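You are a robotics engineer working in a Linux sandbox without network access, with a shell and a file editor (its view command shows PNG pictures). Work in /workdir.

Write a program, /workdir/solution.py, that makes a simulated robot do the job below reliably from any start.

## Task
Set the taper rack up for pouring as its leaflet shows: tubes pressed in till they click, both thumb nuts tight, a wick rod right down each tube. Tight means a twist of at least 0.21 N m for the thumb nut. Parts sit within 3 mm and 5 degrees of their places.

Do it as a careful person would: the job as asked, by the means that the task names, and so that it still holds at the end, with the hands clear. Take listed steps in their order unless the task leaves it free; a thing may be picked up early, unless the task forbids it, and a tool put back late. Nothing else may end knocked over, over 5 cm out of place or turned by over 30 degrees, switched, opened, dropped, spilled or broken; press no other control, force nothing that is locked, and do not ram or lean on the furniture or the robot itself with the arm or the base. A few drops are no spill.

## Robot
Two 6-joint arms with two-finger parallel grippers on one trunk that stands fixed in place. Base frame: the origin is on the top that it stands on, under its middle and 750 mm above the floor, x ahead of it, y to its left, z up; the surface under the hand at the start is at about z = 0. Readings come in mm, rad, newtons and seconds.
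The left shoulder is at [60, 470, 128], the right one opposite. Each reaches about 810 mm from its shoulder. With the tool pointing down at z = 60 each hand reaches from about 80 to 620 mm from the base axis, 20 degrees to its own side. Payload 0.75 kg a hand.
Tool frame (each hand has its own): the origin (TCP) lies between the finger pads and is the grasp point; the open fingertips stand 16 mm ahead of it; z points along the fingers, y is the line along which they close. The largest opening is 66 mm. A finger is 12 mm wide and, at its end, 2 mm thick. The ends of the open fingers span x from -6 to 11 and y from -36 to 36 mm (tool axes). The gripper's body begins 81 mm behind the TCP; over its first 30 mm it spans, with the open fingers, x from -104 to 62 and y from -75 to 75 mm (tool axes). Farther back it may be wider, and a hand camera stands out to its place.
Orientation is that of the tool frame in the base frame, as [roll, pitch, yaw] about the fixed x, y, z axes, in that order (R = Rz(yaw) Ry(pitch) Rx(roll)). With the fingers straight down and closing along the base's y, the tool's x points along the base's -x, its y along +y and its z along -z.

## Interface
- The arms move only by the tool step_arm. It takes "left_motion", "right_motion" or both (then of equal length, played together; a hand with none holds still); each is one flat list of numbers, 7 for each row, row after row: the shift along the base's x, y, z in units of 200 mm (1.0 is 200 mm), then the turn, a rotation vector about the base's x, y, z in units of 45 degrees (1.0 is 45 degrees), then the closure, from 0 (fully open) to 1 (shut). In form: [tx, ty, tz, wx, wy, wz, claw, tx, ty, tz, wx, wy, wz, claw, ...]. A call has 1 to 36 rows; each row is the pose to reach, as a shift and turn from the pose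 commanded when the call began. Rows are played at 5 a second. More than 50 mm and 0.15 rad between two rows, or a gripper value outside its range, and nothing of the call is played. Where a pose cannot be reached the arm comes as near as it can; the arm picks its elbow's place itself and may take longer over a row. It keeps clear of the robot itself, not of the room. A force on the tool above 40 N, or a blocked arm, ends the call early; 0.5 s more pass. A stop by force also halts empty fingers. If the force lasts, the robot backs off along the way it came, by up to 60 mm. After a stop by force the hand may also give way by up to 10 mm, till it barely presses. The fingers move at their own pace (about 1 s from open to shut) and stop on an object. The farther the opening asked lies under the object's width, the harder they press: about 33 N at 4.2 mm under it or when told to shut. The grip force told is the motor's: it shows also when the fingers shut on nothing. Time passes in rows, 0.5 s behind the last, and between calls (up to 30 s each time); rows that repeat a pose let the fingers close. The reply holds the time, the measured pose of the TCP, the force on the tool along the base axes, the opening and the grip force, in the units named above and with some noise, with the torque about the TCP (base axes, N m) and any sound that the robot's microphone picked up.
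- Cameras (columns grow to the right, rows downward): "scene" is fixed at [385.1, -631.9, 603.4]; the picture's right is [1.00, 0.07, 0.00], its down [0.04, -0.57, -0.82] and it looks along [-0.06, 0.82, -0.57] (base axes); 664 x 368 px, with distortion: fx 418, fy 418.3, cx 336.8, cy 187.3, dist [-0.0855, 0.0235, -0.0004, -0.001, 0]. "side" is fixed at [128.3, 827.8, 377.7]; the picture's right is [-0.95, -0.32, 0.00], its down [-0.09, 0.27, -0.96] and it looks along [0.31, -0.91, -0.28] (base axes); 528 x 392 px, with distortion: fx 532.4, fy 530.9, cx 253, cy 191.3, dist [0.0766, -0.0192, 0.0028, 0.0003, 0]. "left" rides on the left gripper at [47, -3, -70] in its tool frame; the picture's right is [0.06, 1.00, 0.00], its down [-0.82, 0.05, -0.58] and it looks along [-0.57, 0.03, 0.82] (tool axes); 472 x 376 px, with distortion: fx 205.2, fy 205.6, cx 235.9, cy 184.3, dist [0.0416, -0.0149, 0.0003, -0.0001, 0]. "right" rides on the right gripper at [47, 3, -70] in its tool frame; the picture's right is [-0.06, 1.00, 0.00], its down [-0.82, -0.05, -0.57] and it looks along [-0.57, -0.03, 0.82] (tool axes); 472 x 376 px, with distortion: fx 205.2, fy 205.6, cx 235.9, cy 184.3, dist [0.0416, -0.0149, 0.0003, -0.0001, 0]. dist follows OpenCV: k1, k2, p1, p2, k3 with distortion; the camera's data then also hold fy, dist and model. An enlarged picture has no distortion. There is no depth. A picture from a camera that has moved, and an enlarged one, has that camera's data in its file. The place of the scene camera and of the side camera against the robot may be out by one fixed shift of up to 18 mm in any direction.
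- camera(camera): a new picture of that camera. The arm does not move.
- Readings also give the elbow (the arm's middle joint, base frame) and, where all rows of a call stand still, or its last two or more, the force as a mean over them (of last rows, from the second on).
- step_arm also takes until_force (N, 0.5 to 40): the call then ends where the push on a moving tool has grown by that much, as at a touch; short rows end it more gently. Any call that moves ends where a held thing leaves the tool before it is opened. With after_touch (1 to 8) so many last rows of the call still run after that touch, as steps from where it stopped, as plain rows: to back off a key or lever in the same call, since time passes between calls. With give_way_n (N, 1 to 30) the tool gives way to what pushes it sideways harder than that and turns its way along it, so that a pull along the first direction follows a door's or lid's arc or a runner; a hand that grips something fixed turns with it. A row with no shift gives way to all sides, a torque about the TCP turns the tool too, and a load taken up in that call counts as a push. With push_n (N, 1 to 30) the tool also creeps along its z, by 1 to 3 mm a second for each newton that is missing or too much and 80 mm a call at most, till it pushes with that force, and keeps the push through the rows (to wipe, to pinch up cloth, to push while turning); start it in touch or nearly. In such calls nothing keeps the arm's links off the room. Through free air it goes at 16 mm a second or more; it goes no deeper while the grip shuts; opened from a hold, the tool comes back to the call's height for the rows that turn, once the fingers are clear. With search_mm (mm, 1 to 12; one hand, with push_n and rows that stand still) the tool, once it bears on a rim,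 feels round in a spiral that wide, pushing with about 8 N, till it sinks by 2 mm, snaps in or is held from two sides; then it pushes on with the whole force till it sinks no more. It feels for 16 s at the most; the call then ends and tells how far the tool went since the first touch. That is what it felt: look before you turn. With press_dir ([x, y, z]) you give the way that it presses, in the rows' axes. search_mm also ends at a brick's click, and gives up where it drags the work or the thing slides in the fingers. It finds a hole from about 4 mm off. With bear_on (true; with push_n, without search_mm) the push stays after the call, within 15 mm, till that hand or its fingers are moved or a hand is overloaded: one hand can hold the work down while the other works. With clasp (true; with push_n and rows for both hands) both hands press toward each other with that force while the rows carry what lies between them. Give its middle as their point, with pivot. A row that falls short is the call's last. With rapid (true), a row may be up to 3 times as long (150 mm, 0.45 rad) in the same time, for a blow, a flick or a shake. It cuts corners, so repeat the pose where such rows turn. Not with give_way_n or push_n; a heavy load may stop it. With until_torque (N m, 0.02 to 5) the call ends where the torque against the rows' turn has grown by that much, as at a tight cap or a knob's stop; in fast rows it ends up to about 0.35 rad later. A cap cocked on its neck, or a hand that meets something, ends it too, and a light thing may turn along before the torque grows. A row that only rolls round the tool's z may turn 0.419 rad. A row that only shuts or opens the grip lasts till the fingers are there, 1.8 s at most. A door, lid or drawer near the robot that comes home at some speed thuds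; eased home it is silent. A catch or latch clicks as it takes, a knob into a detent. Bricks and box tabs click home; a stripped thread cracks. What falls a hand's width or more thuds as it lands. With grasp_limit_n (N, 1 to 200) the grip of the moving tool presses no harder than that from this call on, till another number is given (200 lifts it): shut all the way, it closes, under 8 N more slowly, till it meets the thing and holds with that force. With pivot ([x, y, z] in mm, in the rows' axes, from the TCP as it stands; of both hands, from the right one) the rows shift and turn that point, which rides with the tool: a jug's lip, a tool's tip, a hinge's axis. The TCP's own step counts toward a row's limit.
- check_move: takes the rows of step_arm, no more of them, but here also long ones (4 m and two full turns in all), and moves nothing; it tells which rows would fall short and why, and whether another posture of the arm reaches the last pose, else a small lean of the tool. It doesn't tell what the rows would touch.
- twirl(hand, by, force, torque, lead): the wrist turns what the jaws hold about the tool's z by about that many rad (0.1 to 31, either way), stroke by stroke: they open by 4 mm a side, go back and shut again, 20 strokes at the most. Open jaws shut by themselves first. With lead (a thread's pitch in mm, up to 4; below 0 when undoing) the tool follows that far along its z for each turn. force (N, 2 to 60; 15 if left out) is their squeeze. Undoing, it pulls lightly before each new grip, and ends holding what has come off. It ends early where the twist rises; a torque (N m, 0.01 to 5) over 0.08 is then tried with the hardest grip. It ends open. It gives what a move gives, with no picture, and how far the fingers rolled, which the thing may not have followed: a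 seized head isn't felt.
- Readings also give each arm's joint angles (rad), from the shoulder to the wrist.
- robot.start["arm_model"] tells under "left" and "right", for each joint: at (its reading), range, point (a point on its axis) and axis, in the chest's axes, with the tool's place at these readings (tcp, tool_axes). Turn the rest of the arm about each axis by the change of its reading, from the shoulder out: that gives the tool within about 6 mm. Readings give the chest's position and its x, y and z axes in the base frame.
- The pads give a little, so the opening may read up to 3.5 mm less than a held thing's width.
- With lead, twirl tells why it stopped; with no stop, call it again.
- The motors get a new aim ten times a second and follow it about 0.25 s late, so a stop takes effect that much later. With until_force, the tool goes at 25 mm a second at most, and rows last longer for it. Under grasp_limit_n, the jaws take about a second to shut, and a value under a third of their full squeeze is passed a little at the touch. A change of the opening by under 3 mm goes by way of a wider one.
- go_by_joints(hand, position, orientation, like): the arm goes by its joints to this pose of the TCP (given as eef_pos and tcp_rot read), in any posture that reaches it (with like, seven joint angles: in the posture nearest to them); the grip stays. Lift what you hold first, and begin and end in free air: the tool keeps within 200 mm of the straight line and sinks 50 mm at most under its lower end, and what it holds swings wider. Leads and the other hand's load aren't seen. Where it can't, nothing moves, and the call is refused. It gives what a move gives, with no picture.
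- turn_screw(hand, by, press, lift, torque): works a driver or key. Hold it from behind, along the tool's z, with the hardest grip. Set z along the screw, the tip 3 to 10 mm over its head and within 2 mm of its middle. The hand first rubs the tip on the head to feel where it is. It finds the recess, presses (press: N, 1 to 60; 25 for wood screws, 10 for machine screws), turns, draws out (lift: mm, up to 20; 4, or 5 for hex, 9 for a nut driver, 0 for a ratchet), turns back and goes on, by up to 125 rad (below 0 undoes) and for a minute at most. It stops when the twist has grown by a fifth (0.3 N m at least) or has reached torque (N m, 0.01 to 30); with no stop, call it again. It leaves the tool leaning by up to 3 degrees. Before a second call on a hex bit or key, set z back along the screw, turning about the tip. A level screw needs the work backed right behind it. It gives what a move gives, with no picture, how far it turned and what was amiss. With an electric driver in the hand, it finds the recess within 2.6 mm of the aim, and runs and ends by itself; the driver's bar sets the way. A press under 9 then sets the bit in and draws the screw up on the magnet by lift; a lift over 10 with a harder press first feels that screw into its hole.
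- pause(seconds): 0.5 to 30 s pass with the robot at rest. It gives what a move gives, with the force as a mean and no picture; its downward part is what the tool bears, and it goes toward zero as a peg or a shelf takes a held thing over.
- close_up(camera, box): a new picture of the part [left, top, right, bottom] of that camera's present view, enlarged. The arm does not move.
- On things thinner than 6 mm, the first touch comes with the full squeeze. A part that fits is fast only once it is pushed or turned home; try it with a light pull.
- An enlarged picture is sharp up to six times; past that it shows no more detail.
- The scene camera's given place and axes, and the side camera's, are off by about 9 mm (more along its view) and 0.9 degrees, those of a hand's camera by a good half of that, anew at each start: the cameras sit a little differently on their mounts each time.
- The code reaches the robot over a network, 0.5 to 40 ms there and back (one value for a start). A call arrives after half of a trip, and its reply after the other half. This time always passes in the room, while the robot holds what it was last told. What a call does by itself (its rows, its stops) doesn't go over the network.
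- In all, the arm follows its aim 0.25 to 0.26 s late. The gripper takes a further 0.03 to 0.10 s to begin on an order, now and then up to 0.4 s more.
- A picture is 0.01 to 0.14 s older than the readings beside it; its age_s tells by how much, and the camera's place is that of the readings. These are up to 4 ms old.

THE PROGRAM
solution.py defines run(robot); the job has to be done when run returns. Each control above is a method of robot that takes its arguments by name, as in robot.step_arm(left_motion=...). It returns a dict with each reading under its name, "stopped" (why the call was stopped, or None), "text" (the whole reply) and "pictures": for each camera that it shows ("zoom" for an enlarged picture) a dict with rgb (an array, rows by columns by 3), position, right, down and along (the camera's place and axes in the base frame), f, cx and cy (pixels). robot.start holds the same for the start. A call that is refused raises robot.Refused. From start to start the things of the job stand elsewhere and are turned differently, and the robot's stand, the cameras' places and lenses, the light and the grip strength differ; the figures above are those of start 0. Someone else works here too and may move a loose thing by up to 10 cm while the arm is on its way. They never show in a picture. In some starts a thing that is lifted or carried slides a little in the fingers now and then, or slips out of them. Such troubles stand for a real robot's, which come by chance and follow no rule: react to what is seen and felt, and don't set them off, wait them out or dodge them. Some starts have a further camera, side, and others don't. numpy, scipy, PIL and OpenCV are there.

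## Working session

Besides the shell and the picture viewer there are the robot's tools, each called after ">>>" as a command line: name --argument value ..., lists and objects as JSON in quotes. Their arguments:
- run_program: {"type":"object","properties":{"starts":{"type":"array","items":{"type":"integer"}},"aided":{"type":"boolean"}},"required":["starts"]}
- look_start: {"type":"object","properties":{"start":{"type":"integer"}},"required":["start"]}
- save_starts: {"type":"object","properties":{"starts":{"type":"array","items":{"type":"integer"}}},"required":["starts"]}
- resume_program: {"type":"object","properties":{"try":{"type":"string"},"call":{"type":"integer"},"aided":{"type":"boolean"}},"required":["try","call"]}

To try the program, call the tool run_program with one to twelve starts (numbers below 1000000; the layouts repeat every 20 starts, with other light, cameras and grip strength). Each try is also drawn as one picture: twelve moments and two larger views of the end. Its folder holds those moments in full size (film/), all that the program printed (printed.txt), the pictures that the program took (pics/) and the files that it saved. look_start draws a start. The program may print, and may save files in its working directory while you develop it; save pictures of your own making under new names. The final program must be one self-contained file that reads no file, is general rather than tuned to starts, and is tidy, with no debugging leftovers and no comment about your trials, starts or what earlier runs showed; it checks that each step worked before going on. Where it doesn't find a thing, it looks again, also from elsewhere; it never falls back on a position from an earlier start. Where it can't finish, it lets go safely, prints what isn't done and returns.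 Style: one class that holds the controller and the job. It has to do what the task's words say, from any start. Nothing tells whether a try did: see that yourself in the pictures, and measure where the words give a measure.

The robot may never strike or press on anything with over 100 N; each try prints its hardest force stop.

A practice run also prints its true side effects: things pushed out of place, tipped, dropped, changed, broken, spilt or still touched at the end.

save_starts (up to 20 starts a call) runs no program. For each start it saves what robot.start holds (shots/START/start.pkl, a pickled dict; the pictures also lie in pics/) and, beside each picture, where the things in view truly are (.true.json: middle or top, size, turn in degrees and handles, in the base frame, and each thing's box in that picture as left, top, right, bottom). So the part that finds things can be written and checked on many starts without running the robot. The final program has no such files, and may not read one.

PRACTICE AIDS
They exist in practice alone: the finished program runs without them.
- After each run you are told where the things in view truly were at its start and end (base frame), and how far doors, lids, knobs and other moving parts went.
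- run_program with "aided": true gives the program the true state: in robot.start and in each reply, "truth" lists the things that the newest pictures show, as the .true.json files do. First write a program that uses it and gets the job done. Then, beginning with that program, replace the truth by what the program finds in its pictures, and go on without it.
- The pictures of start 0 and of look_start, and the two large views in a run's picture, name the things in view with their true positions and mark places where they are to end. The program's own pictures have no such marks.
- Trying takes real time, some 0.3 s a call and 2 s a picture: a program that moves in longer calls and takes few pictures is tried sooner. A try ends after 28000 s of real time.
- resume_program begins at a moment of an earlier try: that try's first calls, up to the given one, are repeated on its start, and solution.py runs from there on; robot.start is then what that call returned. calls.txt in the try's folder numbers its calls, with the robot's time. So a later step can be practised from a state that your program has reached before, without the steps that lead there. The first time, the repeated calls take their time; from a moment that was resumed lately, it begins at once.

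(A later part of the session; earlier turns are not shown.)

View /workdir/pics/m.png

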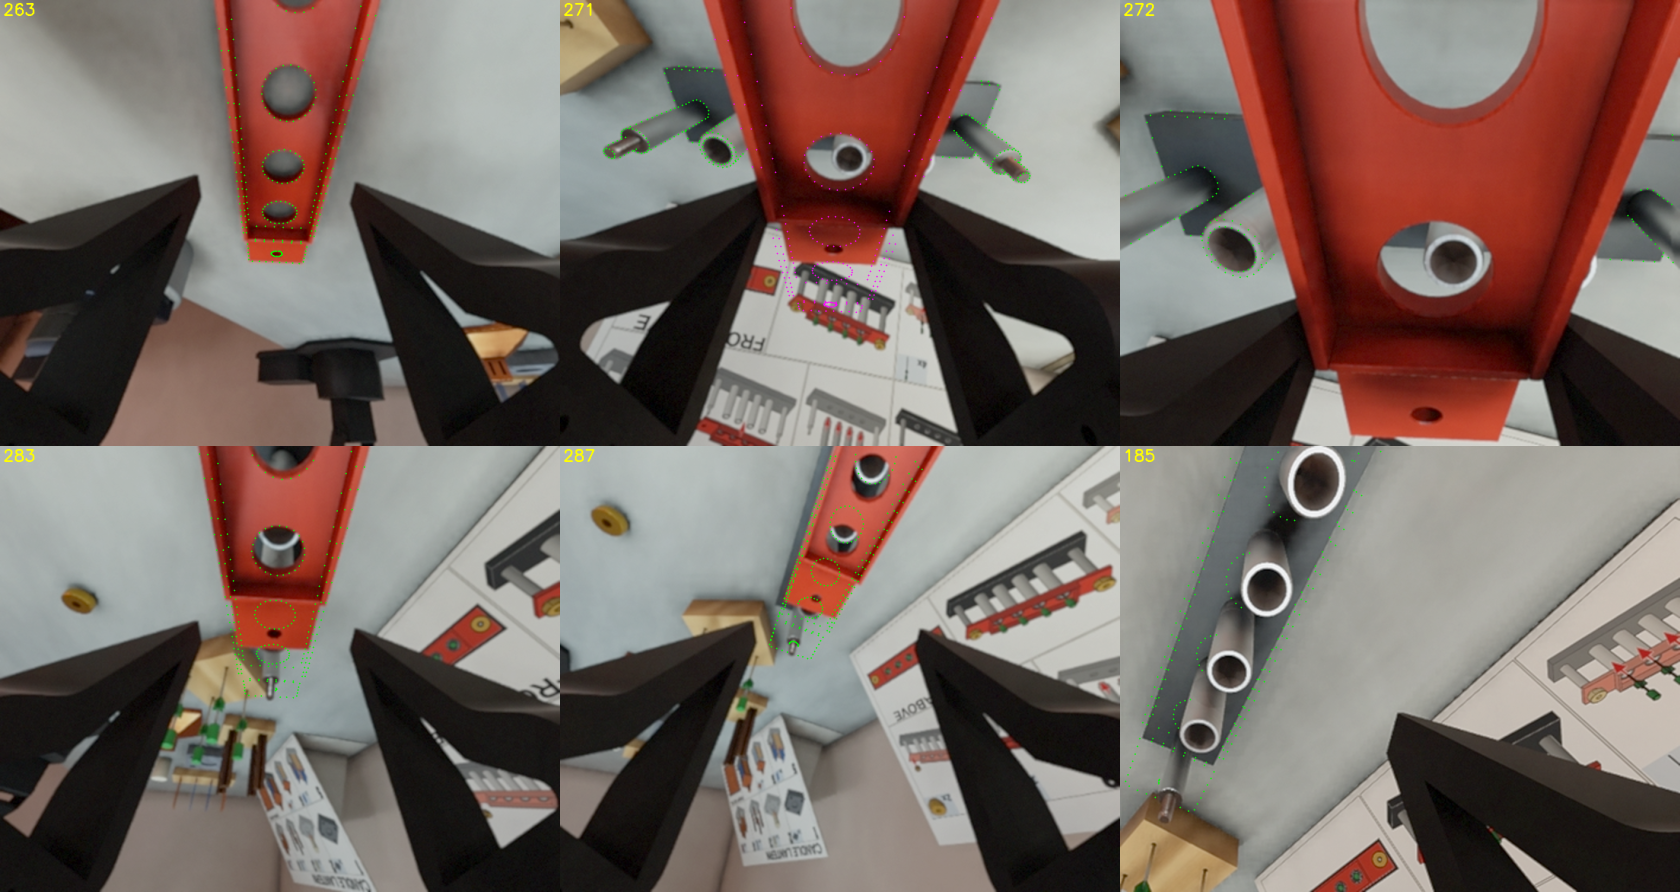

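```bash
cd /workdir; grep -v "TRUE\|  spot\|locate\|plan_grip\|seat tube" runs/040_start136/out.txt | cut -c1-150 | sed -n 3,200p | grep -v "=====" | tail -62; echo;  grep -v "TRUE\|  spot\|locate\|over stud\|plan_grip" runs/040_start124/out.txt | awk '/forced drop nut/,0' | grep -B6 -A6 "pop" | cut -c1-150 | head -30
```

```text
Trying again: the tube has left the fingers.
#143 t219    step_arm STOP stopped in row 1 (left hand): the held thing left the tool HEARD None
#161 t245   scan tube [238.   274.95   0.  ] (350, 150) 9.5s 0.32 [259. 320.  11.] [ 0.71 -0.7  -0.  ]; 0.32 [261. 318.  10.] [-0.71  0.71 -0.01]; 0.2
#165 t253   scan tube [258.97 320.2   10.56] (230, 25) 7.7s 0.35 [265. 324.   8.] [-0.71  0.7   0.  ]; 0.31 [257. 332.   9.] [ 0.71 -0.7   0.01];
#165 t253   confirm (array([262.58, 325.08,  12.79]), array([-0.71,  0.7 , -0.01]))
#171 t265   settle 2 [ 0.55 -0.86  1.01] stretch 234 tilt 5
#173 t268   grasp miss [ 0.3  -0.05 -0.47 -1.24  0.35  0.38] held [16.37 -0.09  5.  ]
#174 t270   lift 45 [ 0.15 -0.15  0.28 -0.09  1.04 45.13] gap 21.1 grip 32.9 F [ 0.8 -0.3 -3.1]
#174 t270   set_down left [252.53 194.71  17.48] [ 0.02 -0.09 -1.  ]
#177 t278    step_arm STOP stopped in row 5 (left hand): the held thing left the tool HEARD thud
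Trying again: the tube has left the fingers.
#193 t296   scan tube [244.85 191.05   0.  ] (350, 150) 8.6s 0.35 [272. 163.  11.] [0.17 0.99 0.01]; 0.34 [272. 171.  12.] [-0.15 -0.99 -0.03]; 0.25 [
#197 t305   scan tube [271.99 163.47  10.88] (230, 25) 7.8s 0.36 [277. 162.  10.] [0.15 0.99 0.01]; 0.30 [278. 172.  11.] [-0.14 -0.99 -0.  ];
#197 t305   confirm (array([276.19, 162.15,  12.41]), array([ 0.15,  0.99, -0.01]))
#202 t316   settle 1 [-0.38 -0.15  0.59] stretch 401 tilt 5
#204 t319   grasp miss [-0.16  0.21 -0.03 -1.3   1.03 -0.07] held [75.25 -0.03 -0.29]
#205 t321   lift 45 [ 0.33 -0.14  0.    1.46  0.53 43.47] gap 21.2 grip 32.6 F [ 0.2 -1.2 -2.8]
#205 t321   set_down left [265.02 106.97  17.83] [ 0.02 -0.09 -1.  ]
#212 t340   settle 4 [ 0.55  1.19 -0.34] stretch 412 tilt 5
#213 t343    step_arm STOP stopped in row 12 (left hand): until_force HEARD None
#213 t343   sink (28, 5) [ -0.78   1.43 -13.63] F [-0.1 -0.3  1.1] latched 1
#215 t347   lift 45 [-0.07 -0.47  0.19  2.29 -1.49 50.64] gap 36.0 grip 0.0 F [ 0.5 -0.7 -2.2]
#215 t347   down at [250.88 183.24  12.17] [-0.19  0.98  0.  ]
#220 t354   scan tube [260.   133.44   0.  ] (350, 150) 8.9s 0.32 [255. 136.  13.] [-0.18  0.98 -0.01]; 0.30 [254. 144.  14.] [ 0.15 -0.98  0.08]; 0.2
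#224 t363   scan tube [254.99 136.18  13.32] (230, 25) 8.4s 0.36 [261. 136.  10.] [-0.19  0.98 -0.02]; 0.30 [259. 146.  10.] [ 0.18 -0.98  0.03];
#224 t363   confirm (array([260.65, 136.11,  12.47]), array([-0.19,  0.98, -0.01]))
Trying again: the tube is no longer where it was seen.
#246 t395   scan tube [260.65 136.11   0.  ] (350, 150) 9.3s 0.30 [217.  53.  13.] [-0.09  1.    0.02]; 0.29 [216.  59.  12.] [ 0.03 -1.    0.01]; 0.2
#250 t404   scan tube [216.83  52.69  13.25] (230, 25) 8.8s 0.40 [223.  50.  11.] [-0.07  1.    0.  ]; 0.35 [222.  59.  10.] [ 0.07 -1.    0.  ];
#250 t404   confirm (array([222.73,  50.51,  13.01]), array([-0.07,  1.  ,  0.  ]))
#257 t422   settle 3 [ 0.63  0.18 -0.89] stretch 335 tilt 35
#259 t425   grasp miss [ 0.18 -0.15  0.2  -0.34  0.65 -0.67] held [-19.28  -0.09  -7.04]
#260 t428   lift 45 [ 0.02 -0.13 -0.52 -1.17  0.59 44.91] gap 20.6 grip 32.6 F [ 0.8 -1.2 -3.3]
#265 t440   lean 55.2 -> 54.8 centre [296.17  89.5  205.13] tilt 2.7
#270 t452   load 0.78 [-0.68  1.21 -0.    1.51  0.3   0.27] tip [59.32 -0.42 47.48] lean 56.1
#275 t464   settle 4 [-0.48 -0.33  0.02] stretch 301 tilt 56
#276 t466    step_arm STOP stopped in row 8 (left hand): until_force HEARD None
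#276 t466   sink (26, 9) [ 0.77  0.67 -7.25] F [ 2.5 -2.6 -1. ] latched 1
#277 t468   sink (8, 12) [-0.65  0.35 -0.5 ] F [-1.3  1.3  1.2] latched 1
Trying again: the tube does not click in.
#282 t476   lean 56.1 -> 55.1 centre [294.55  89.19 209.85] tilt 2.3
#287 t488   load 0.79 [-0.36  2.22 -0.    1.49  0.29 -1.24] tip [60.75 -0.51 47.3 ] lean 57.3
#291 t498   settle 3 [-0.36  0.14 -0.65] stretch 297 tilt 57
#292 t500    step_arm STOP stopped in row 9 (left hand): until_force HEARD None
#292 t500   sink (26, 9) [ 2.66 -1.66 -3.38] F [ 0.2 -1.4  1.9] latched 1
#293 t502   sink (8, 12) [ 0.75 -2.34 -0.08] F [-2.   0.9  7.1] latched 1
Trying again: the tube does not click in.
#298 t510   lean 57.3 -> 56.3 centre [298.6   89.96 207.68] tilt 2.0
#303 t522   load 0.80 [ 0.06  2.24 -0.    1.   -0.1  -2.05] tip [63.03 -0.24 47.24] lean 58.5
#311 t541   settle 7 [-0.03  0.38  0.27] stretch 296 tilt 59
#312 t543    step_arm STOP stopped in row 9 (left hand): until_force HEARD None
#312 t543   sink (26, 9) [ 0.59 -0.76 -4.48] F [ 1.4 -2.1  1.4] latched 1
#313 t545   sink (8, 12) [-0.14 -0.17 -0.04] F [-2.2  2.   6.5] latched 1
Giving up: the tube does not click in.
#314 t546   set_down left [242.93  75.9   18.36] [-0.22  0.47 -0.85]
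#317 t554    step_arm STOP stopped in row 3 (left hand): until_force HEARD None
#319 t558   settle 2 [-0.47  0.94 -0.8 ] stretch 544 tilt 31
#320 t562    step_arm STOP stopped in row 13 (left hand): until_force HEARD None
#320 t562   sink (28, 5) [  0.08   0.04 -13.39] F [ 1.3 -3.1  1.2] latched 1
#322 t565   lift 45 [ 0.02 -0.13  0.1   0.57 -0.09 47.7 ] gap 36.0 grip 0.0 F [-0.2 -0.7 -2.8]
#322 t565   down at [250.22  61.04  11.55] [ 0.43 -0.9  -0.  ]
Not done: 3 tubes to click in, 1 trough to put on, 2 nuts to tighten, 4 rods to put in.

#309 t498   scan nut [ 266.8 -121.6    0. ] (350, 150) 8.1s 0.39 [ 266. -118.    6.] [-0.01 -0.02  1.  ]; 0.32 [ 266. -119.    9.] [-0. -0. -1.];
#313 t506   scan nut [ 266.47 -118.39    5.63] (230, 25) 9.2s 0.37 [ 268. -119.   11.] [ 0.01 -0.01  1.  ];
#313 t506   confirm (array([ 266.92, -119.3 ,   11.44]), array([ 0.02, -0.  ,  1.  ]))
Trying again: the nut is no longer where it was seen.
#322 t519 ===== set_nut
Trying again: the hand met something in its way.
#338 t538    step_arm STOP None HEARD pop
#339 t540    step_arm STOP None HEARD pop
#339 t540 ===== set_nut
#349 t556   settle 3 [-0.85  0.09  0.65] stretch 427 tilt 30
#351 t559   grasp miss [-0.07 -0.16 -0.31  3.39 -0.92 -0.6 ] held [10.53  0.   16.69]
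#352 t562   lift 45 [ 0.2  -0.01 -0.57  0.11  0.35 47.33] gap 27.1 grip 29.1 F [ 0.7 -0.8 -2.9]
#352 t562   set_down right [230.18  23.24  19.72] [ 0.17  0.48 -0.86]
#356 t576   settle 1 [-0.59  0.04 -1.32] stretch 427 tilt 31
--
#439 t723 ===== press_tubes
#449 t745   settle 4 [ 0.33 -0.03  0.27] stretch 517 tilt 0
#450 t748    step_arm STOP stopped in row 14 (left hand): until_force HEARD None
#450 t748   sink (24, 11) [ -1.65   1.22 -12.27] F [-3.6  1.5 -0.6] latched 2
#451 t750   lift 40 [-0.06 -0.05  0.14  1.16 -0.14 46.07] gap 12.8 grip 0.0 F [ 0.5 -1.4 -2.2]
#460 t768   settle 4 [-0.1   0.02 -0.79] stretch 541 tilt 0
#461 t771    step_arm STOP stopped in row 13 (left hand): until_force HEARD pop
#461 t771   sink (24, 11) [ -0.9    0.53 -11.65] F [-2.8  3.1 -1.5] latched 1
#462 t773   lift 40 [-0.24 -0.43 -0.04  1.97 -1.08 50.38] gap 13.0 grip 0.0 F [-0.3  1.3 -2.1]
#475 t798   settle 8 [-0.98  0.32 -0.06] stretch 540 tilt 0
#476 t802    step_arm STOP stopped in row 13 (left hand): until_force HEARD snap
#476 t802   sink (24, 11) [  0.38  -0.39 -12.4 ] F [0.3 1.  0.5] latched 2
#477 t804   lift 40 [-0.02 -0.05  0.21  0.49 -0.54 50.91] gap 13.3 grip 0.0 F [-0.6  0.4 -1.7]
#486 t820   settle 4 [ 0.25 -0.13 -1.47] stretch 554 tilt 3
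#487 t823    step_arm STOP stopped in row 12 (left hand): until_force HEARD snap
```

```bash
cd /workdir; ls; wc -l src/*.py; cat build.sh; cat p1.py
```

```text
E_rack.pkl
E_rods.pkl
E_trough.pkl
E_tubes.pkl
__pycache__
base0.py
build.sh
ck.py
ck_data.py
dev.py
e1.py
f2.py
fing.pkl
geo.py
heldrods.pkl
ims.pkl
k2.py
kin.py
last.py
lay.py
lib.py
m3.py
meas.py
mont.py
ns.py
ns2.py
old
p1.py
p10.py
p11.py
p12.py
p13.py
p14.py
p15.py
p16.py
p17.py
p18.py
p19.py
p2.py
p20.py
p21.py
p22.py
p23.py
p24.py
p25.py
p26.py
p27.py
p28.py
p29.py
p3.py
p30.py
p31.py
p4.py
p5.py
p6.py
p7.py
p8.py
p9.py
pics
rd.sh
reach.py
reg.py
replay.py
runs
shots
show.py
solution.py
src
start0
summ.py
t1.py
t10.py
t11.py
t12.py
t13.py
t14.py
t15.py
t16.py
t17.py
t18.py
t2.py
t3.py
t4.py
t5.py
t6.py
t7.py
t8.py
t9.py
tw.py
v1.py
v2.py
v3.py
v4.py
v5.py
v6.py
v7.py
v8.py
v9.py
vis.py
w1.py
w10.py
w2.py
w3.py
w4.py
w5.py
w6.py
w7.py
w8.py
w9.py
x_a.py
x_drop.py
x_drop2.py
x_e.py
x_nut.py
x_settle.py
x_tube.py
x_tw.py
y1.pkl
y1.py
y2.py
   189 src/1geo.py
   217 src/2vis.py
   159 src/3shapes.py
   171 src/4find.py
   454 src/5job.py
   334 src/6steps.py
   455 src/7more.py
    48 src/7zrun.py
   102 src/8dev.py
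     4 src/9run.py
  2133 total
#!/bin/bash
# usage: build.sh [experiment.py]
cd /workdir
if [ -n "$1" ]; then cat src/[1-7]*.py src/8dev.py "$@" > solution.py; else cat src/[1-7]*.py src/9run.py > solution.py; fi
python3 -m py_compile solution.py && wc -l solution.py
import re
def sub(f,a,b):
    s=open(f).read();assert s.count(a)==1,(f,a,s.count(a));open(f,'w').write(s.replace(a,b))
def between(f,a,b,new):
    s=open(f).read();i=s.index(a);j=s.index(b,i) if b else len(s);open(f,'w').write(s[:i]+new+s[j:])
```

```bash
cd /workdir; cat src/6steps.py
```

```text
    # Planning where the hand goes

    def obstacles(self, but=None, axis=None):
        """Points on the robot, the leaflet and the things, but for one thing and for what is gripped at an upright axis."""
        points = np.vstack([self.body] + [self.extent(thing) for thing in self.known(but)])
        if self.leaflet is not None:
            sheet = on_leaflet(list(itertools.product(range(-210, 211, 12), range(0, 301, 10))))
            points = np.vstack([points, carry(self.leaflet, sheet)])
        return points if axis is None else points[np.linalg.norm(points[:, :2] - axis[:2], axis=1) > 13]

    def best_pose(self, arm, poses, gap, points, most=580, height=0):
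        """Of (cost, pose) pairs, the cheapest one that the arm reaches, also that much higher, with room for the hand."""
        best = np.inf, None
        for cost, goal in sorted(poses, key=lambda pair: pair[0]):
            length = stretch(arm, raised(goal, height))
            cost += max(0, length - 555) / 40
            if length < most and cost < best[0]:
                near = points[np.linalg.norm(points - goal[:3, 3], axis=1) < 230]
                room = min(clearance(raised(goal, z), gap, near) for z in (0, 12, 30, 60))
                cost += max(0, 9 - room) / 3 + 10 * (room < 1)
                if cost < best[0]:
                    angles, miss = posture(arm, goal)
                    cost += 3 * max(0, 0.4 - angles[WRIST])
                    if miss < 1 and angles[ELBOW] < 2.75 and cost < best[0]:
                        best = cost, goal
        return best

    def around(self, arm, point, tilts, span=150):
        """(cost, pose) pairs for the TCP at a point, facing all ways, with these tilts in degrees."""
        return [(abs(off) / 120 + tilt / 40, pose(point, tool_axes(bearing(arm, point) + off * DEG, tilt * DEG)))
                for tilt in tilts for off in range(-span, span + 1, 10)]

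    def facing(self, arm, poses):
        """(cost, pose) pairs that favour the camera's side of the hand turned toward the shoulder."""
        return [(abs(wrap(heading(-goal[:3, 0]) - bearing(arm, goal[:3, 3]))) / 2, goal) for goal in poses]

    def upright(self, arm, goal, seat):
        """The tool pose nearest to goal that holds the part along the seat's z with its tip at the seat."""
        axis = goal[:3, :3] @ arm.load.held[:3, 2]
        axes = turn(unit(np.cross(axis, seat[:3, 2])) * np.arccos(min(1, axis @ seat[:3, 2]))) @ goal[:3, :3]
        return pose(seat[:3, 3] - axes @ self.tip(arm), axes)

    # Gripping and carrying

    def grasp(self, arm, goal, gap, part, where, thing=None, doubt=spread(0.6, 1.8)):
        """Comes down on a part that is at pose where, shuts the fingers and checks what they hold."""
        grip, low = inv(where) @ goal, carry(goal, 16 * UP)[2] < 12
        hold = grip[:3, 3] if thing else UP * grip[2, 3]
        arm.claw = 1 - gap / 66
        self.approach(arm, leaned(arm, raised(goal, 45)))
        shots, cov = [self.shoot(arm), self.shoot(arm, carry(where, surface(part.shape[1])))], about(hold, doubt)
        seen, share = self.spot(part.shape, where, [cov, cov + SLID] if part is TROUGH else [cov], shots, thing)
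        if share < 0.45 or np.linalg.norm(carry(seen, hold) - carry(where, hold)) > 5 * np.sqrt(doubt[3, 3]):
            raise RuntimeError(f'the {part.name} is no longer where it was seen')
        goal = pose(carry(seen, grip[:3, 3]), turn(UP * apart(where, seen)[2]) @ goal[:3, :3])
        self.settle(arm, leaned(arm, raised(goal, 34)), (0, 0, 0), 1.0)
        stopped, miss = self.travel(arm, goal, 6, until_force=10)['stopped'], apart(goal, self.tool(arm))[3:]
        if stopped and miss[2] > 4:
            raise RuntimeError('the fingers met something on the way down')
        if np.linalg.norm(miss[:2]) > 2.5 and not stopped and not low:
            self.settle(arm, goal, (0, 0, 0), 1.3)
        self.jaws(arm, 0, grasp_limit_n=200)
        if not part.width - 5.5 < self.sense(arm, 'finger_gap') < part.width + 2:
            raise RuntimeError(f'the fingers did not shut on the {part.name}')
        held = inv(self.tool(arm)) @ seen
        held[1, 3] -= carry(held, hold)[1]
        arm.load = SimpleNamespace(part=part, held=held, source=self.tool(arm), tries=0)

    def lift(self, arm, height):
        self.travel(arm, leaned(arm, raised(self.tool(arm), height), self.tip(arm), 595), 7)

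    def carrier(self):
        return next((arm for arm in self.arms if arm.load), None)

    def check_load(self, arm, shots, cov, swing=7):
        """Measures how the part lies in the fingers, where it may have slid, or swung by some degrees."""
        load, to_part = arm.load, adjoint(inv(arm.load.held))
        cov = about(inv(load.held)[:3, 3], cov)
        covs = [cov, cov + to_part @ spread((0, swing, 0), (6, 0, 9)) @ to_part.T]
        seen, share, _ = self.fit(load.part.shape, inv(arm.mount) @ load.held, covs, shots)
        if share > 0.45:
            load.held = arm.mount @ seen

    def check_lean(self, arm):
        """Shows a tube or rod to the other hand's camera: from the side its lean in the fingers is plain to see."""
        load, other, side = arm.load, self.other(arm), np.sign(arm.shoulder[1])
        self.fly(arm, self.aloft(arm, pose((290, 90 * side, 0), tool_axes(0, lean_of(load.held)))))
        where, axes = self.tool(arm) @ load.held, tool_axes(side * np.pi / 2, 35 * DEG)
        middle, other.claw = carry(where, load.part.middle), 0.0
        self.travel(other, pose(middle + (0, -290 * side, 70) - axes @ other.mount[:3, 3], axes))
        shots = [self.shoot(other), self.shoot(other, middle + surface([drum(0, 0, -70, 70, 35)]))]
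        to_part = adjoint(inv(load.held))
        seen, share = self.spot(load.part.shape, where, [to_part @ spread((0.7, 6, 0.3), 4) @ to_part.T], shots[::-1])
        if share > 0.4:
            load.held = pose(axes=turn([0, lean_of(inv(self.tool(arm)) @ seen) - lean_of(load.held), 0])) @ load.held

    def shoot_load(self, arm):
        return self.shoot(arm, carry(self.tool(arm) @ arm.load.held, surface(arm.load.part.shape[1])))

    def release(self, arm, gap, height=45):
        arm.load = None
        self.jaws(arm, gap)
        self.lift(arm, height)

    def set_down(self, arm, goal, height=15):
        """Lowers the load toward a tool pose till it stands on something, and lets go. Returns the part's pose."""
        self.fly(arm, leaned(arm, raised(goal, height + 5), self.tip(arm)), until_force=8)
        self.settle(arm, raised(goal, height), self.tip(arm), 1.0)
        self.sink(arm, height + 13, 5)
        where = self.tool(arm) @ arm.load.held
        self.release(arm, min(66, arm.load.part.width + 14))
        return where

    def free_places(self, arms):
        """Places on the table with room all round and in easy reach of these arms, the best first."""
        points = np.vstack([self.obstacles(), *self.lost.values()])
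        places = np.array([(x, y, 0) for x in range(140, 381, 30) for y in np.arange(*self.area[:, 1] + (80, -80), 30)])
        room = np.array([(np.linalg.norm(points[:, :2] - place[:2], axis=1) - points[:, 2] * 0.7).min() for place in places])
        lengths = np.array([reach(arm, places) for arm in arms])
        merit = np.minimum(room, 70) - np.maximum(np.abs(lengths - 400) - 130, 0).sum(0) - lengths.sum(0) / 100
        return places[np.argsort(-merit)]

    # The rack: drawn a little toward the robot where its posts or holes are out of easy reach

    def on_rack(self, x, z):
        return self.rack.pose @ pose((x, 0, z))

    def add_to_rack(self, part, x, z):
        self.rack.shape = joined(self.rack.shape, part.shape, (x, 0, z))

    def look_at_rack(self, arm, focus=None):
        shots = self.look(arm, self.rack, focus)
        if not shots:
            self.inspect(arm, self.rack)
            raise RuntimeError('the rack was not where it had been seen')
        return shots

    def check_seat(self, arm, part, x, z, cov):
        """The pose of a part that should sit on the rack at x and z, or None if it does not show near there."""
        seat = self.on_rack(x, z)
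        corners = surface(part.shape[1])
        corners = corners[corners[:, 2] > -40]
        shots = [self.shoot(arm), self.shoot(arm, carry(seat, np.vstack([corners + 25 * UP, 1.5 * corners])))]
        where, share = self.spot(part.shape, seat, [cov], shots[::-1])
        shown = shows_colour(shots[1], part, where) if part is ROD else share > (0.68 if part is TUBE else 0.5)
        return where if shown else None

    def strain(self, where):
        """By how much the work on a rack that stands there lies beyond the arms' easy reach."""
        posts, holes = (carry(where, [(x, 0, 0) for x in xs]) for xs in (POSTS, HOLES))
        rods = self.where(self.rod_block)[:3, 3]
        far = [np.min([reach(arm, posts) for arm in self.arms], 0).max(), reach(self.left, holes).max(),
               np.min([np.maximum(reach(arm, holes), reach(arm, rods)) for arm in self.arms], 0).max()]
        return np.maximum(np.array(far) - (527, 605, 700), 0) @ (2, 1, 1)

    def plan_swing(self):
        """The post to draw and the rack's pose once it has swung round its other end; None to leave the rack."""
        rack, here, points = self.rack, self.where(self.rack), self.obstacles(but=self.rack)
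        points = np.vstack([points, carry(self.where(self.trough), [(0, -45, 0), (0, 45, 0)])])
        gap = footprint_gap(rack, here, points).min()
        plans = [(self.strain(here) - 30, None)]
        for x, way in itertools.product(POSTS, (-1, 1)):
            heel = here @ pose((-1.1 * x, 0, 0))
            for angle in range(2, 29):
                there = heel @ flat(0, 0, way * angle * DEG) @ inv(heel) @ here
                off, room = apart(rack.home, there), footprint_gap(rack, there, points).min()
                if room < min(gap, 4) or np.linalg.norm(off[3:]) > 65 or abs(off[2]) > 26 * DEG:
                    break
                cost = 0.3 * angle + 0.8 * max(0, min(gap, 20) - room) + 25 * (np.linalg.norm(off[3:]) > 43)
                plans.append((self.strain(there) + cost, (x, there)))
        return min(plans, key=lambda plan: plan[0])[1]

    def plan_post(self, arm, x):
        point = self.on_rack(x, 46)[:3, 3]
        return self.best_pose(arm, self.around(arm, point, range(10, 46, 5), 90), 44, self.obstacles(axis=point), height=45)

    def drag(self, arm, goal):
        """Draws what the fingers hold over the table toward a tool pose, and then takes the pull off again."""
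        aim = self.tool(arm)
        for _ in range(3):
            left = apart(self.tool(arm), goal)
            if np.linalg.norm(left[3:5]) < 4:
                break
            if self.step(arm, np.linspace(0 * left, left, 16)[1:], until_force=25)['stopped']:
                return
            aim = nudged(aim, left)
        self.step(arm, np.linspace(np.zeros(6), apart(aim, self.tool(arm)), 5)[1:])

    def swing_rack(self):
        rack = self.rack
        for _ in range(3):
            plan = self.plan_swing()
            if plan is None:
                return
            arm = min(self.arms, key=lambda arm: self.plan_post(arm, plan[0])[0])
            self.inspect(arm, rack)
            x, place = self.plan_swing() or plan
            pick = self.plan_post(arm, x)[1]
            if pick is None:
                return
            self.grasp(arm, pick, 44, SimpleNamespace(name='rack', shape=rack.shape, width=16), rack.pose, rack)
            held, arm.load = arm.load.held, None
            self.drag(arm, raised(place @ inv(held), 2))
            change = apart(self.where(rack), self.tool(arm) @ held)[[3, 4, 2]]
            self.suppose(rack, self.state[rack.index] + change, (8, 8, 0.08))
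            self.release(arm, 60)
            self.inspect(arm, rack)

    # Parts that have fallen

    def scan(self, part, point, distance, radius):
        """Likely poses of a fallen part round a point, as (score, pose), and the two shots that show them."""
        arm, size, shots = self.nearest_arm(point), radius + np.ptp(part.profile[:, 0]) / 2, []
        for side in (-1, 1):
            self.view(arm, point, distance, bearing(arm, point) + side * 35 * DEG, 15 * DEG)
            shots.append(self.shoot(arm, point + surface([box([-size] * 3, (size, size, 0))]) if size < 120 else None))
        bodies = [(self.whole(thing)[1], self.where(thing)) for thing in self.known()]
        if size >= 120:
            self.leaflet = leaflet_pose(shots, self.leaflet)
        if self.leaflet is not None:
            bodies.append(([box((0, -215, 0), (300, 215, 265))], self.leaflet))
        return resting_poses(part, shots, bodies, point, radius + abs(part.skin[0, 2] - part.middle[2]), self.rng), shots

    def confirm(self, part, point):
        """The pose of a fallen part that shows clearly from both sides near a point, else None. Tubes and rods
        that stand in the rack do not count."""
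        found, shots = self.scan(part, point, 230, 25)
        faint, least, doubt, shifts = (0.23, 0.68, 2, (0, 3, -3)) if part is NUT else (0.24, 0.62, 3, (0,))
        best, cov = (least, None), about(part.middle, spread((3, 3, 0.01), doubt))
        for score, where in (entry for entry in found[:5] if entry[0] > faint):
            starts = [flat(x, y) @ where for x in shifts for y in shifts]
            fits = [[self.spot(part.shape, start, [cov], [shot]) for start in starts] for shot in shots]
            fits = [max(tries, key=lambda fit: fit[1]) for tries in fits]
            again = [self.spot(part.shape, fit[0], [cov], [shot]) for fit, shot in zip(fits[::-1], shots)]
            (one, first), (two, second) = (max(pair, key=lambda fit: fit[1]) for pair in zip(fits, again))
            share = (first + second + min(first, second)) / 3 + score - found[0][0]
            off = np.abs(carry(inv(self.where(self.rack)) @ one, part.middle))
            if share > best[0] and not (part is not NUT and one[2, 2] > 0.9 and off[0] < 80 and off[1] < 15):
                best = share, one @ twisted(twist_of(inv(one) @ two) / 2)
        return best[1]

    def seek(self, part, everywhere):
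        """The pose of a fallen part, looked for where it was lost and then all over the table; None if unseen."""
        start, tried = self.lost.get(part.name, np.r_[self.area.mean(0), 0]), []
        points = [np.array([x, y, 0]) for x in (130, 280, 430) for y in np.linspace(*self.area[:, 1], 5)]
        points = sorted(points, key=lambda point: np.linalg.norm(point - start)) * (everywhere and self.vain_searches < 2)
        for point in [start] + points:
            limit, faint = (len(tried) + 3, 0.13) if point is start else (len(tried) + 2, 0.22)
            for score, where in self.scan(part, point, 350, 150)[0]:
                middle = carry(where, part.middle)
                if score > faint and len(tried) < limit and all(np.linalg.norm((middle - other)[:2]) > 25 for other in tried):
                    tried.append(middle)
                    where = self.confirm(part, middle)
                    if where is not None:
                        self.lost[part.name] = carry(where, part.middle) * (1, 1, 0)
                        return where
        self.vain_searches += everywhere
        return None

    def grips(self, part, where, lean, hold, gap, rolls=range(0, 360, 6)):
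        """(cost, pose) pairs for the hand across a part that lies anyhow. lean: the tool's tilt were the part upright.
        The fingertips stay above the part's underside, and the hand above the table and among the job's things."""
        where, found = along(where[:3, 3], where[:3, 2]), []
        point = carry(where, UP * hold)
        floor = point[2] - part.width / 2 * np.hypot(*where[:2, 2]) - 20 * max(0, abs(where[2, 2]) - 0.7)
        for roll in rolls:
            axes = where[:3, :3] @ tool_axes(roll * DEG, lean * DEG)
            if axes[2, 2] < -0.7:
                ends = [(x, y, 16) for x in (-4, 7) for y in (-gap / 2, gap / 2)] @ axes.T
                back = max(10 * (part is NUT), (max(floor, 0) + 0.5 - point[2] - ends[:, 2].min()) / -axes[2, 2])
                goal = pose(point - axes @ (2, 0, back), axes)
                corners = hand_corners(goal)
                beyond = np.r_[corners[:, :2] - self.area[1], self.area[0] - corners[:, :2] - (200, 0)].max()
                if back < 14 and corners[:, 2].min() > 6:
                    found.append((max(0, beyond) / 15 + 3 * abs(axes[2, 1]) + back / 14, goal))
        return found

    def plan_grip(self, arm, part, where, choices):
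        """Cost and tool pose of the best grip on a fallen part, of choices of (cost, lean, hold). Grips like
        those that were tried before cost more."""
        gap, poses = part.width + ROOM_ROUND_FALLEN, []
        for cost, lean, hold in choices:
            for more, goal in self.grips(part, where, lean, hold, gap):
                more += 3 * sum(np.abs(apart(goal, tried) * (50, 50, 50, 1, 1, 1)).max() < 8 for tried in self.tried_grips)
                poses.append((cost + more + abs(wrap(heading(-goal[:3, 0]) - bearing(arm, goal[:3, 3]))) / 4, goal))
        return self.best_pose(arm, poses, gap, self.obstacles(), 590, 45)

    def pick_up(self, arm, part, where, goal):
        self.tried_grips.append(goal)
        self.grasp(arm, goal, part.width + ROOM_ROUND_FALLEN, part, where, doubt=spread((1.5, 1.5, 0.01), 3))
        arm.load.source, self.tried_grips = None, []
        self.lift(arm, 45)

    def plan_shift(self, part, where):
        """Cost, arm and tool pose for taking a fallen part anyhow: a nut nearly along its axis, others across it."""
        choices = [(abs(lean) / 5 if part is NUT else abs(abs(lean) - 90) / 20, lean, hold)
                   for lean in range(-145, 146, 5 if part is NUT else 15) for hold in part.holds]
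        plans = [(*self.plan_grip(arm, part, where, choices), arm) for arm in self.arms]
        return min(plans, key=lambda plan: plan[0] + reach(plan[2], where[:3, 3]) / 200)

    def lay_down(self, arm, taker, choice=None):
        """Sets the load on a free place: a nut as upright as the hand can lean, a tube or rod on its side, and
        so that the arm taker can grip it there, from above or with this choice of (lean, hold)."""
        part, held, points = arm.load.part, arm.load.held, self.obstacles()
        lean, poses = lean_of(held), []
        tilt = np.clip(lean if part is NUT else lean - np.sign(lean) * np.pi / 2, -38 * DEG, 38 * DEG)

        def trouble(grips):
            return min(12, self.best_pose(taker, grips, part.width + ROOM_ROUND_FALLEN, points, 570, 45)[0])

        for place in self.free_places([arm, taker])[:16]:
            from_above = 0 if choice else trouble(self.around(taker, place + 20 * UP, [0]))
            for off in range(-160, 161, 20):
                goal = pose(axes=tool_axes(bearing(arm, place) + off * DEG, tilt))
                goal = pose(place - np.r_[carry(goal @ held, part.middle)[:2], underside(part, goal @ held)]) @ goal
                ends = carry(goal @ held, np.linspace(*part.profile[[0, -1], 0], 7)[:, None] * UP) * (1, 1, 0)
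                cost = abs(off) / 120 + max(0, 45 - np.linalg.norm((points[:, None] - ends)[..., :2], axis=2).min()) / 5
                if choice:
                    lying = along(ends[0] + UP * part.width / 2, unit(ends[0] - ends[-1]))
                    cost += trouble(self.grips(part, lying, *choice, part.width + ROOM_ROUND_FALLEN, (0, 180)))
                poses.append((cost + from_above, goal))
        goal = self.best_pose(arm, poses, part.width + 14, points, 590, 45)[1]
        if goal is None:
            raise RuntimeError(f'there is no place to set the {part.name} down')
        self.lost[part.name] = carry(goal @ held, part.middle) * (1, 1, 0)
        return self.set_down(arm, goal)

    def put_back(self, arm):
        """Returns the load to where it stood, or lays it down if it was picked up from a fall."""
        if arm.load.source is None:
            self.lay_down(arm, arm)
        else:
            self.set_down(arm, arm.load.source, 40)
```

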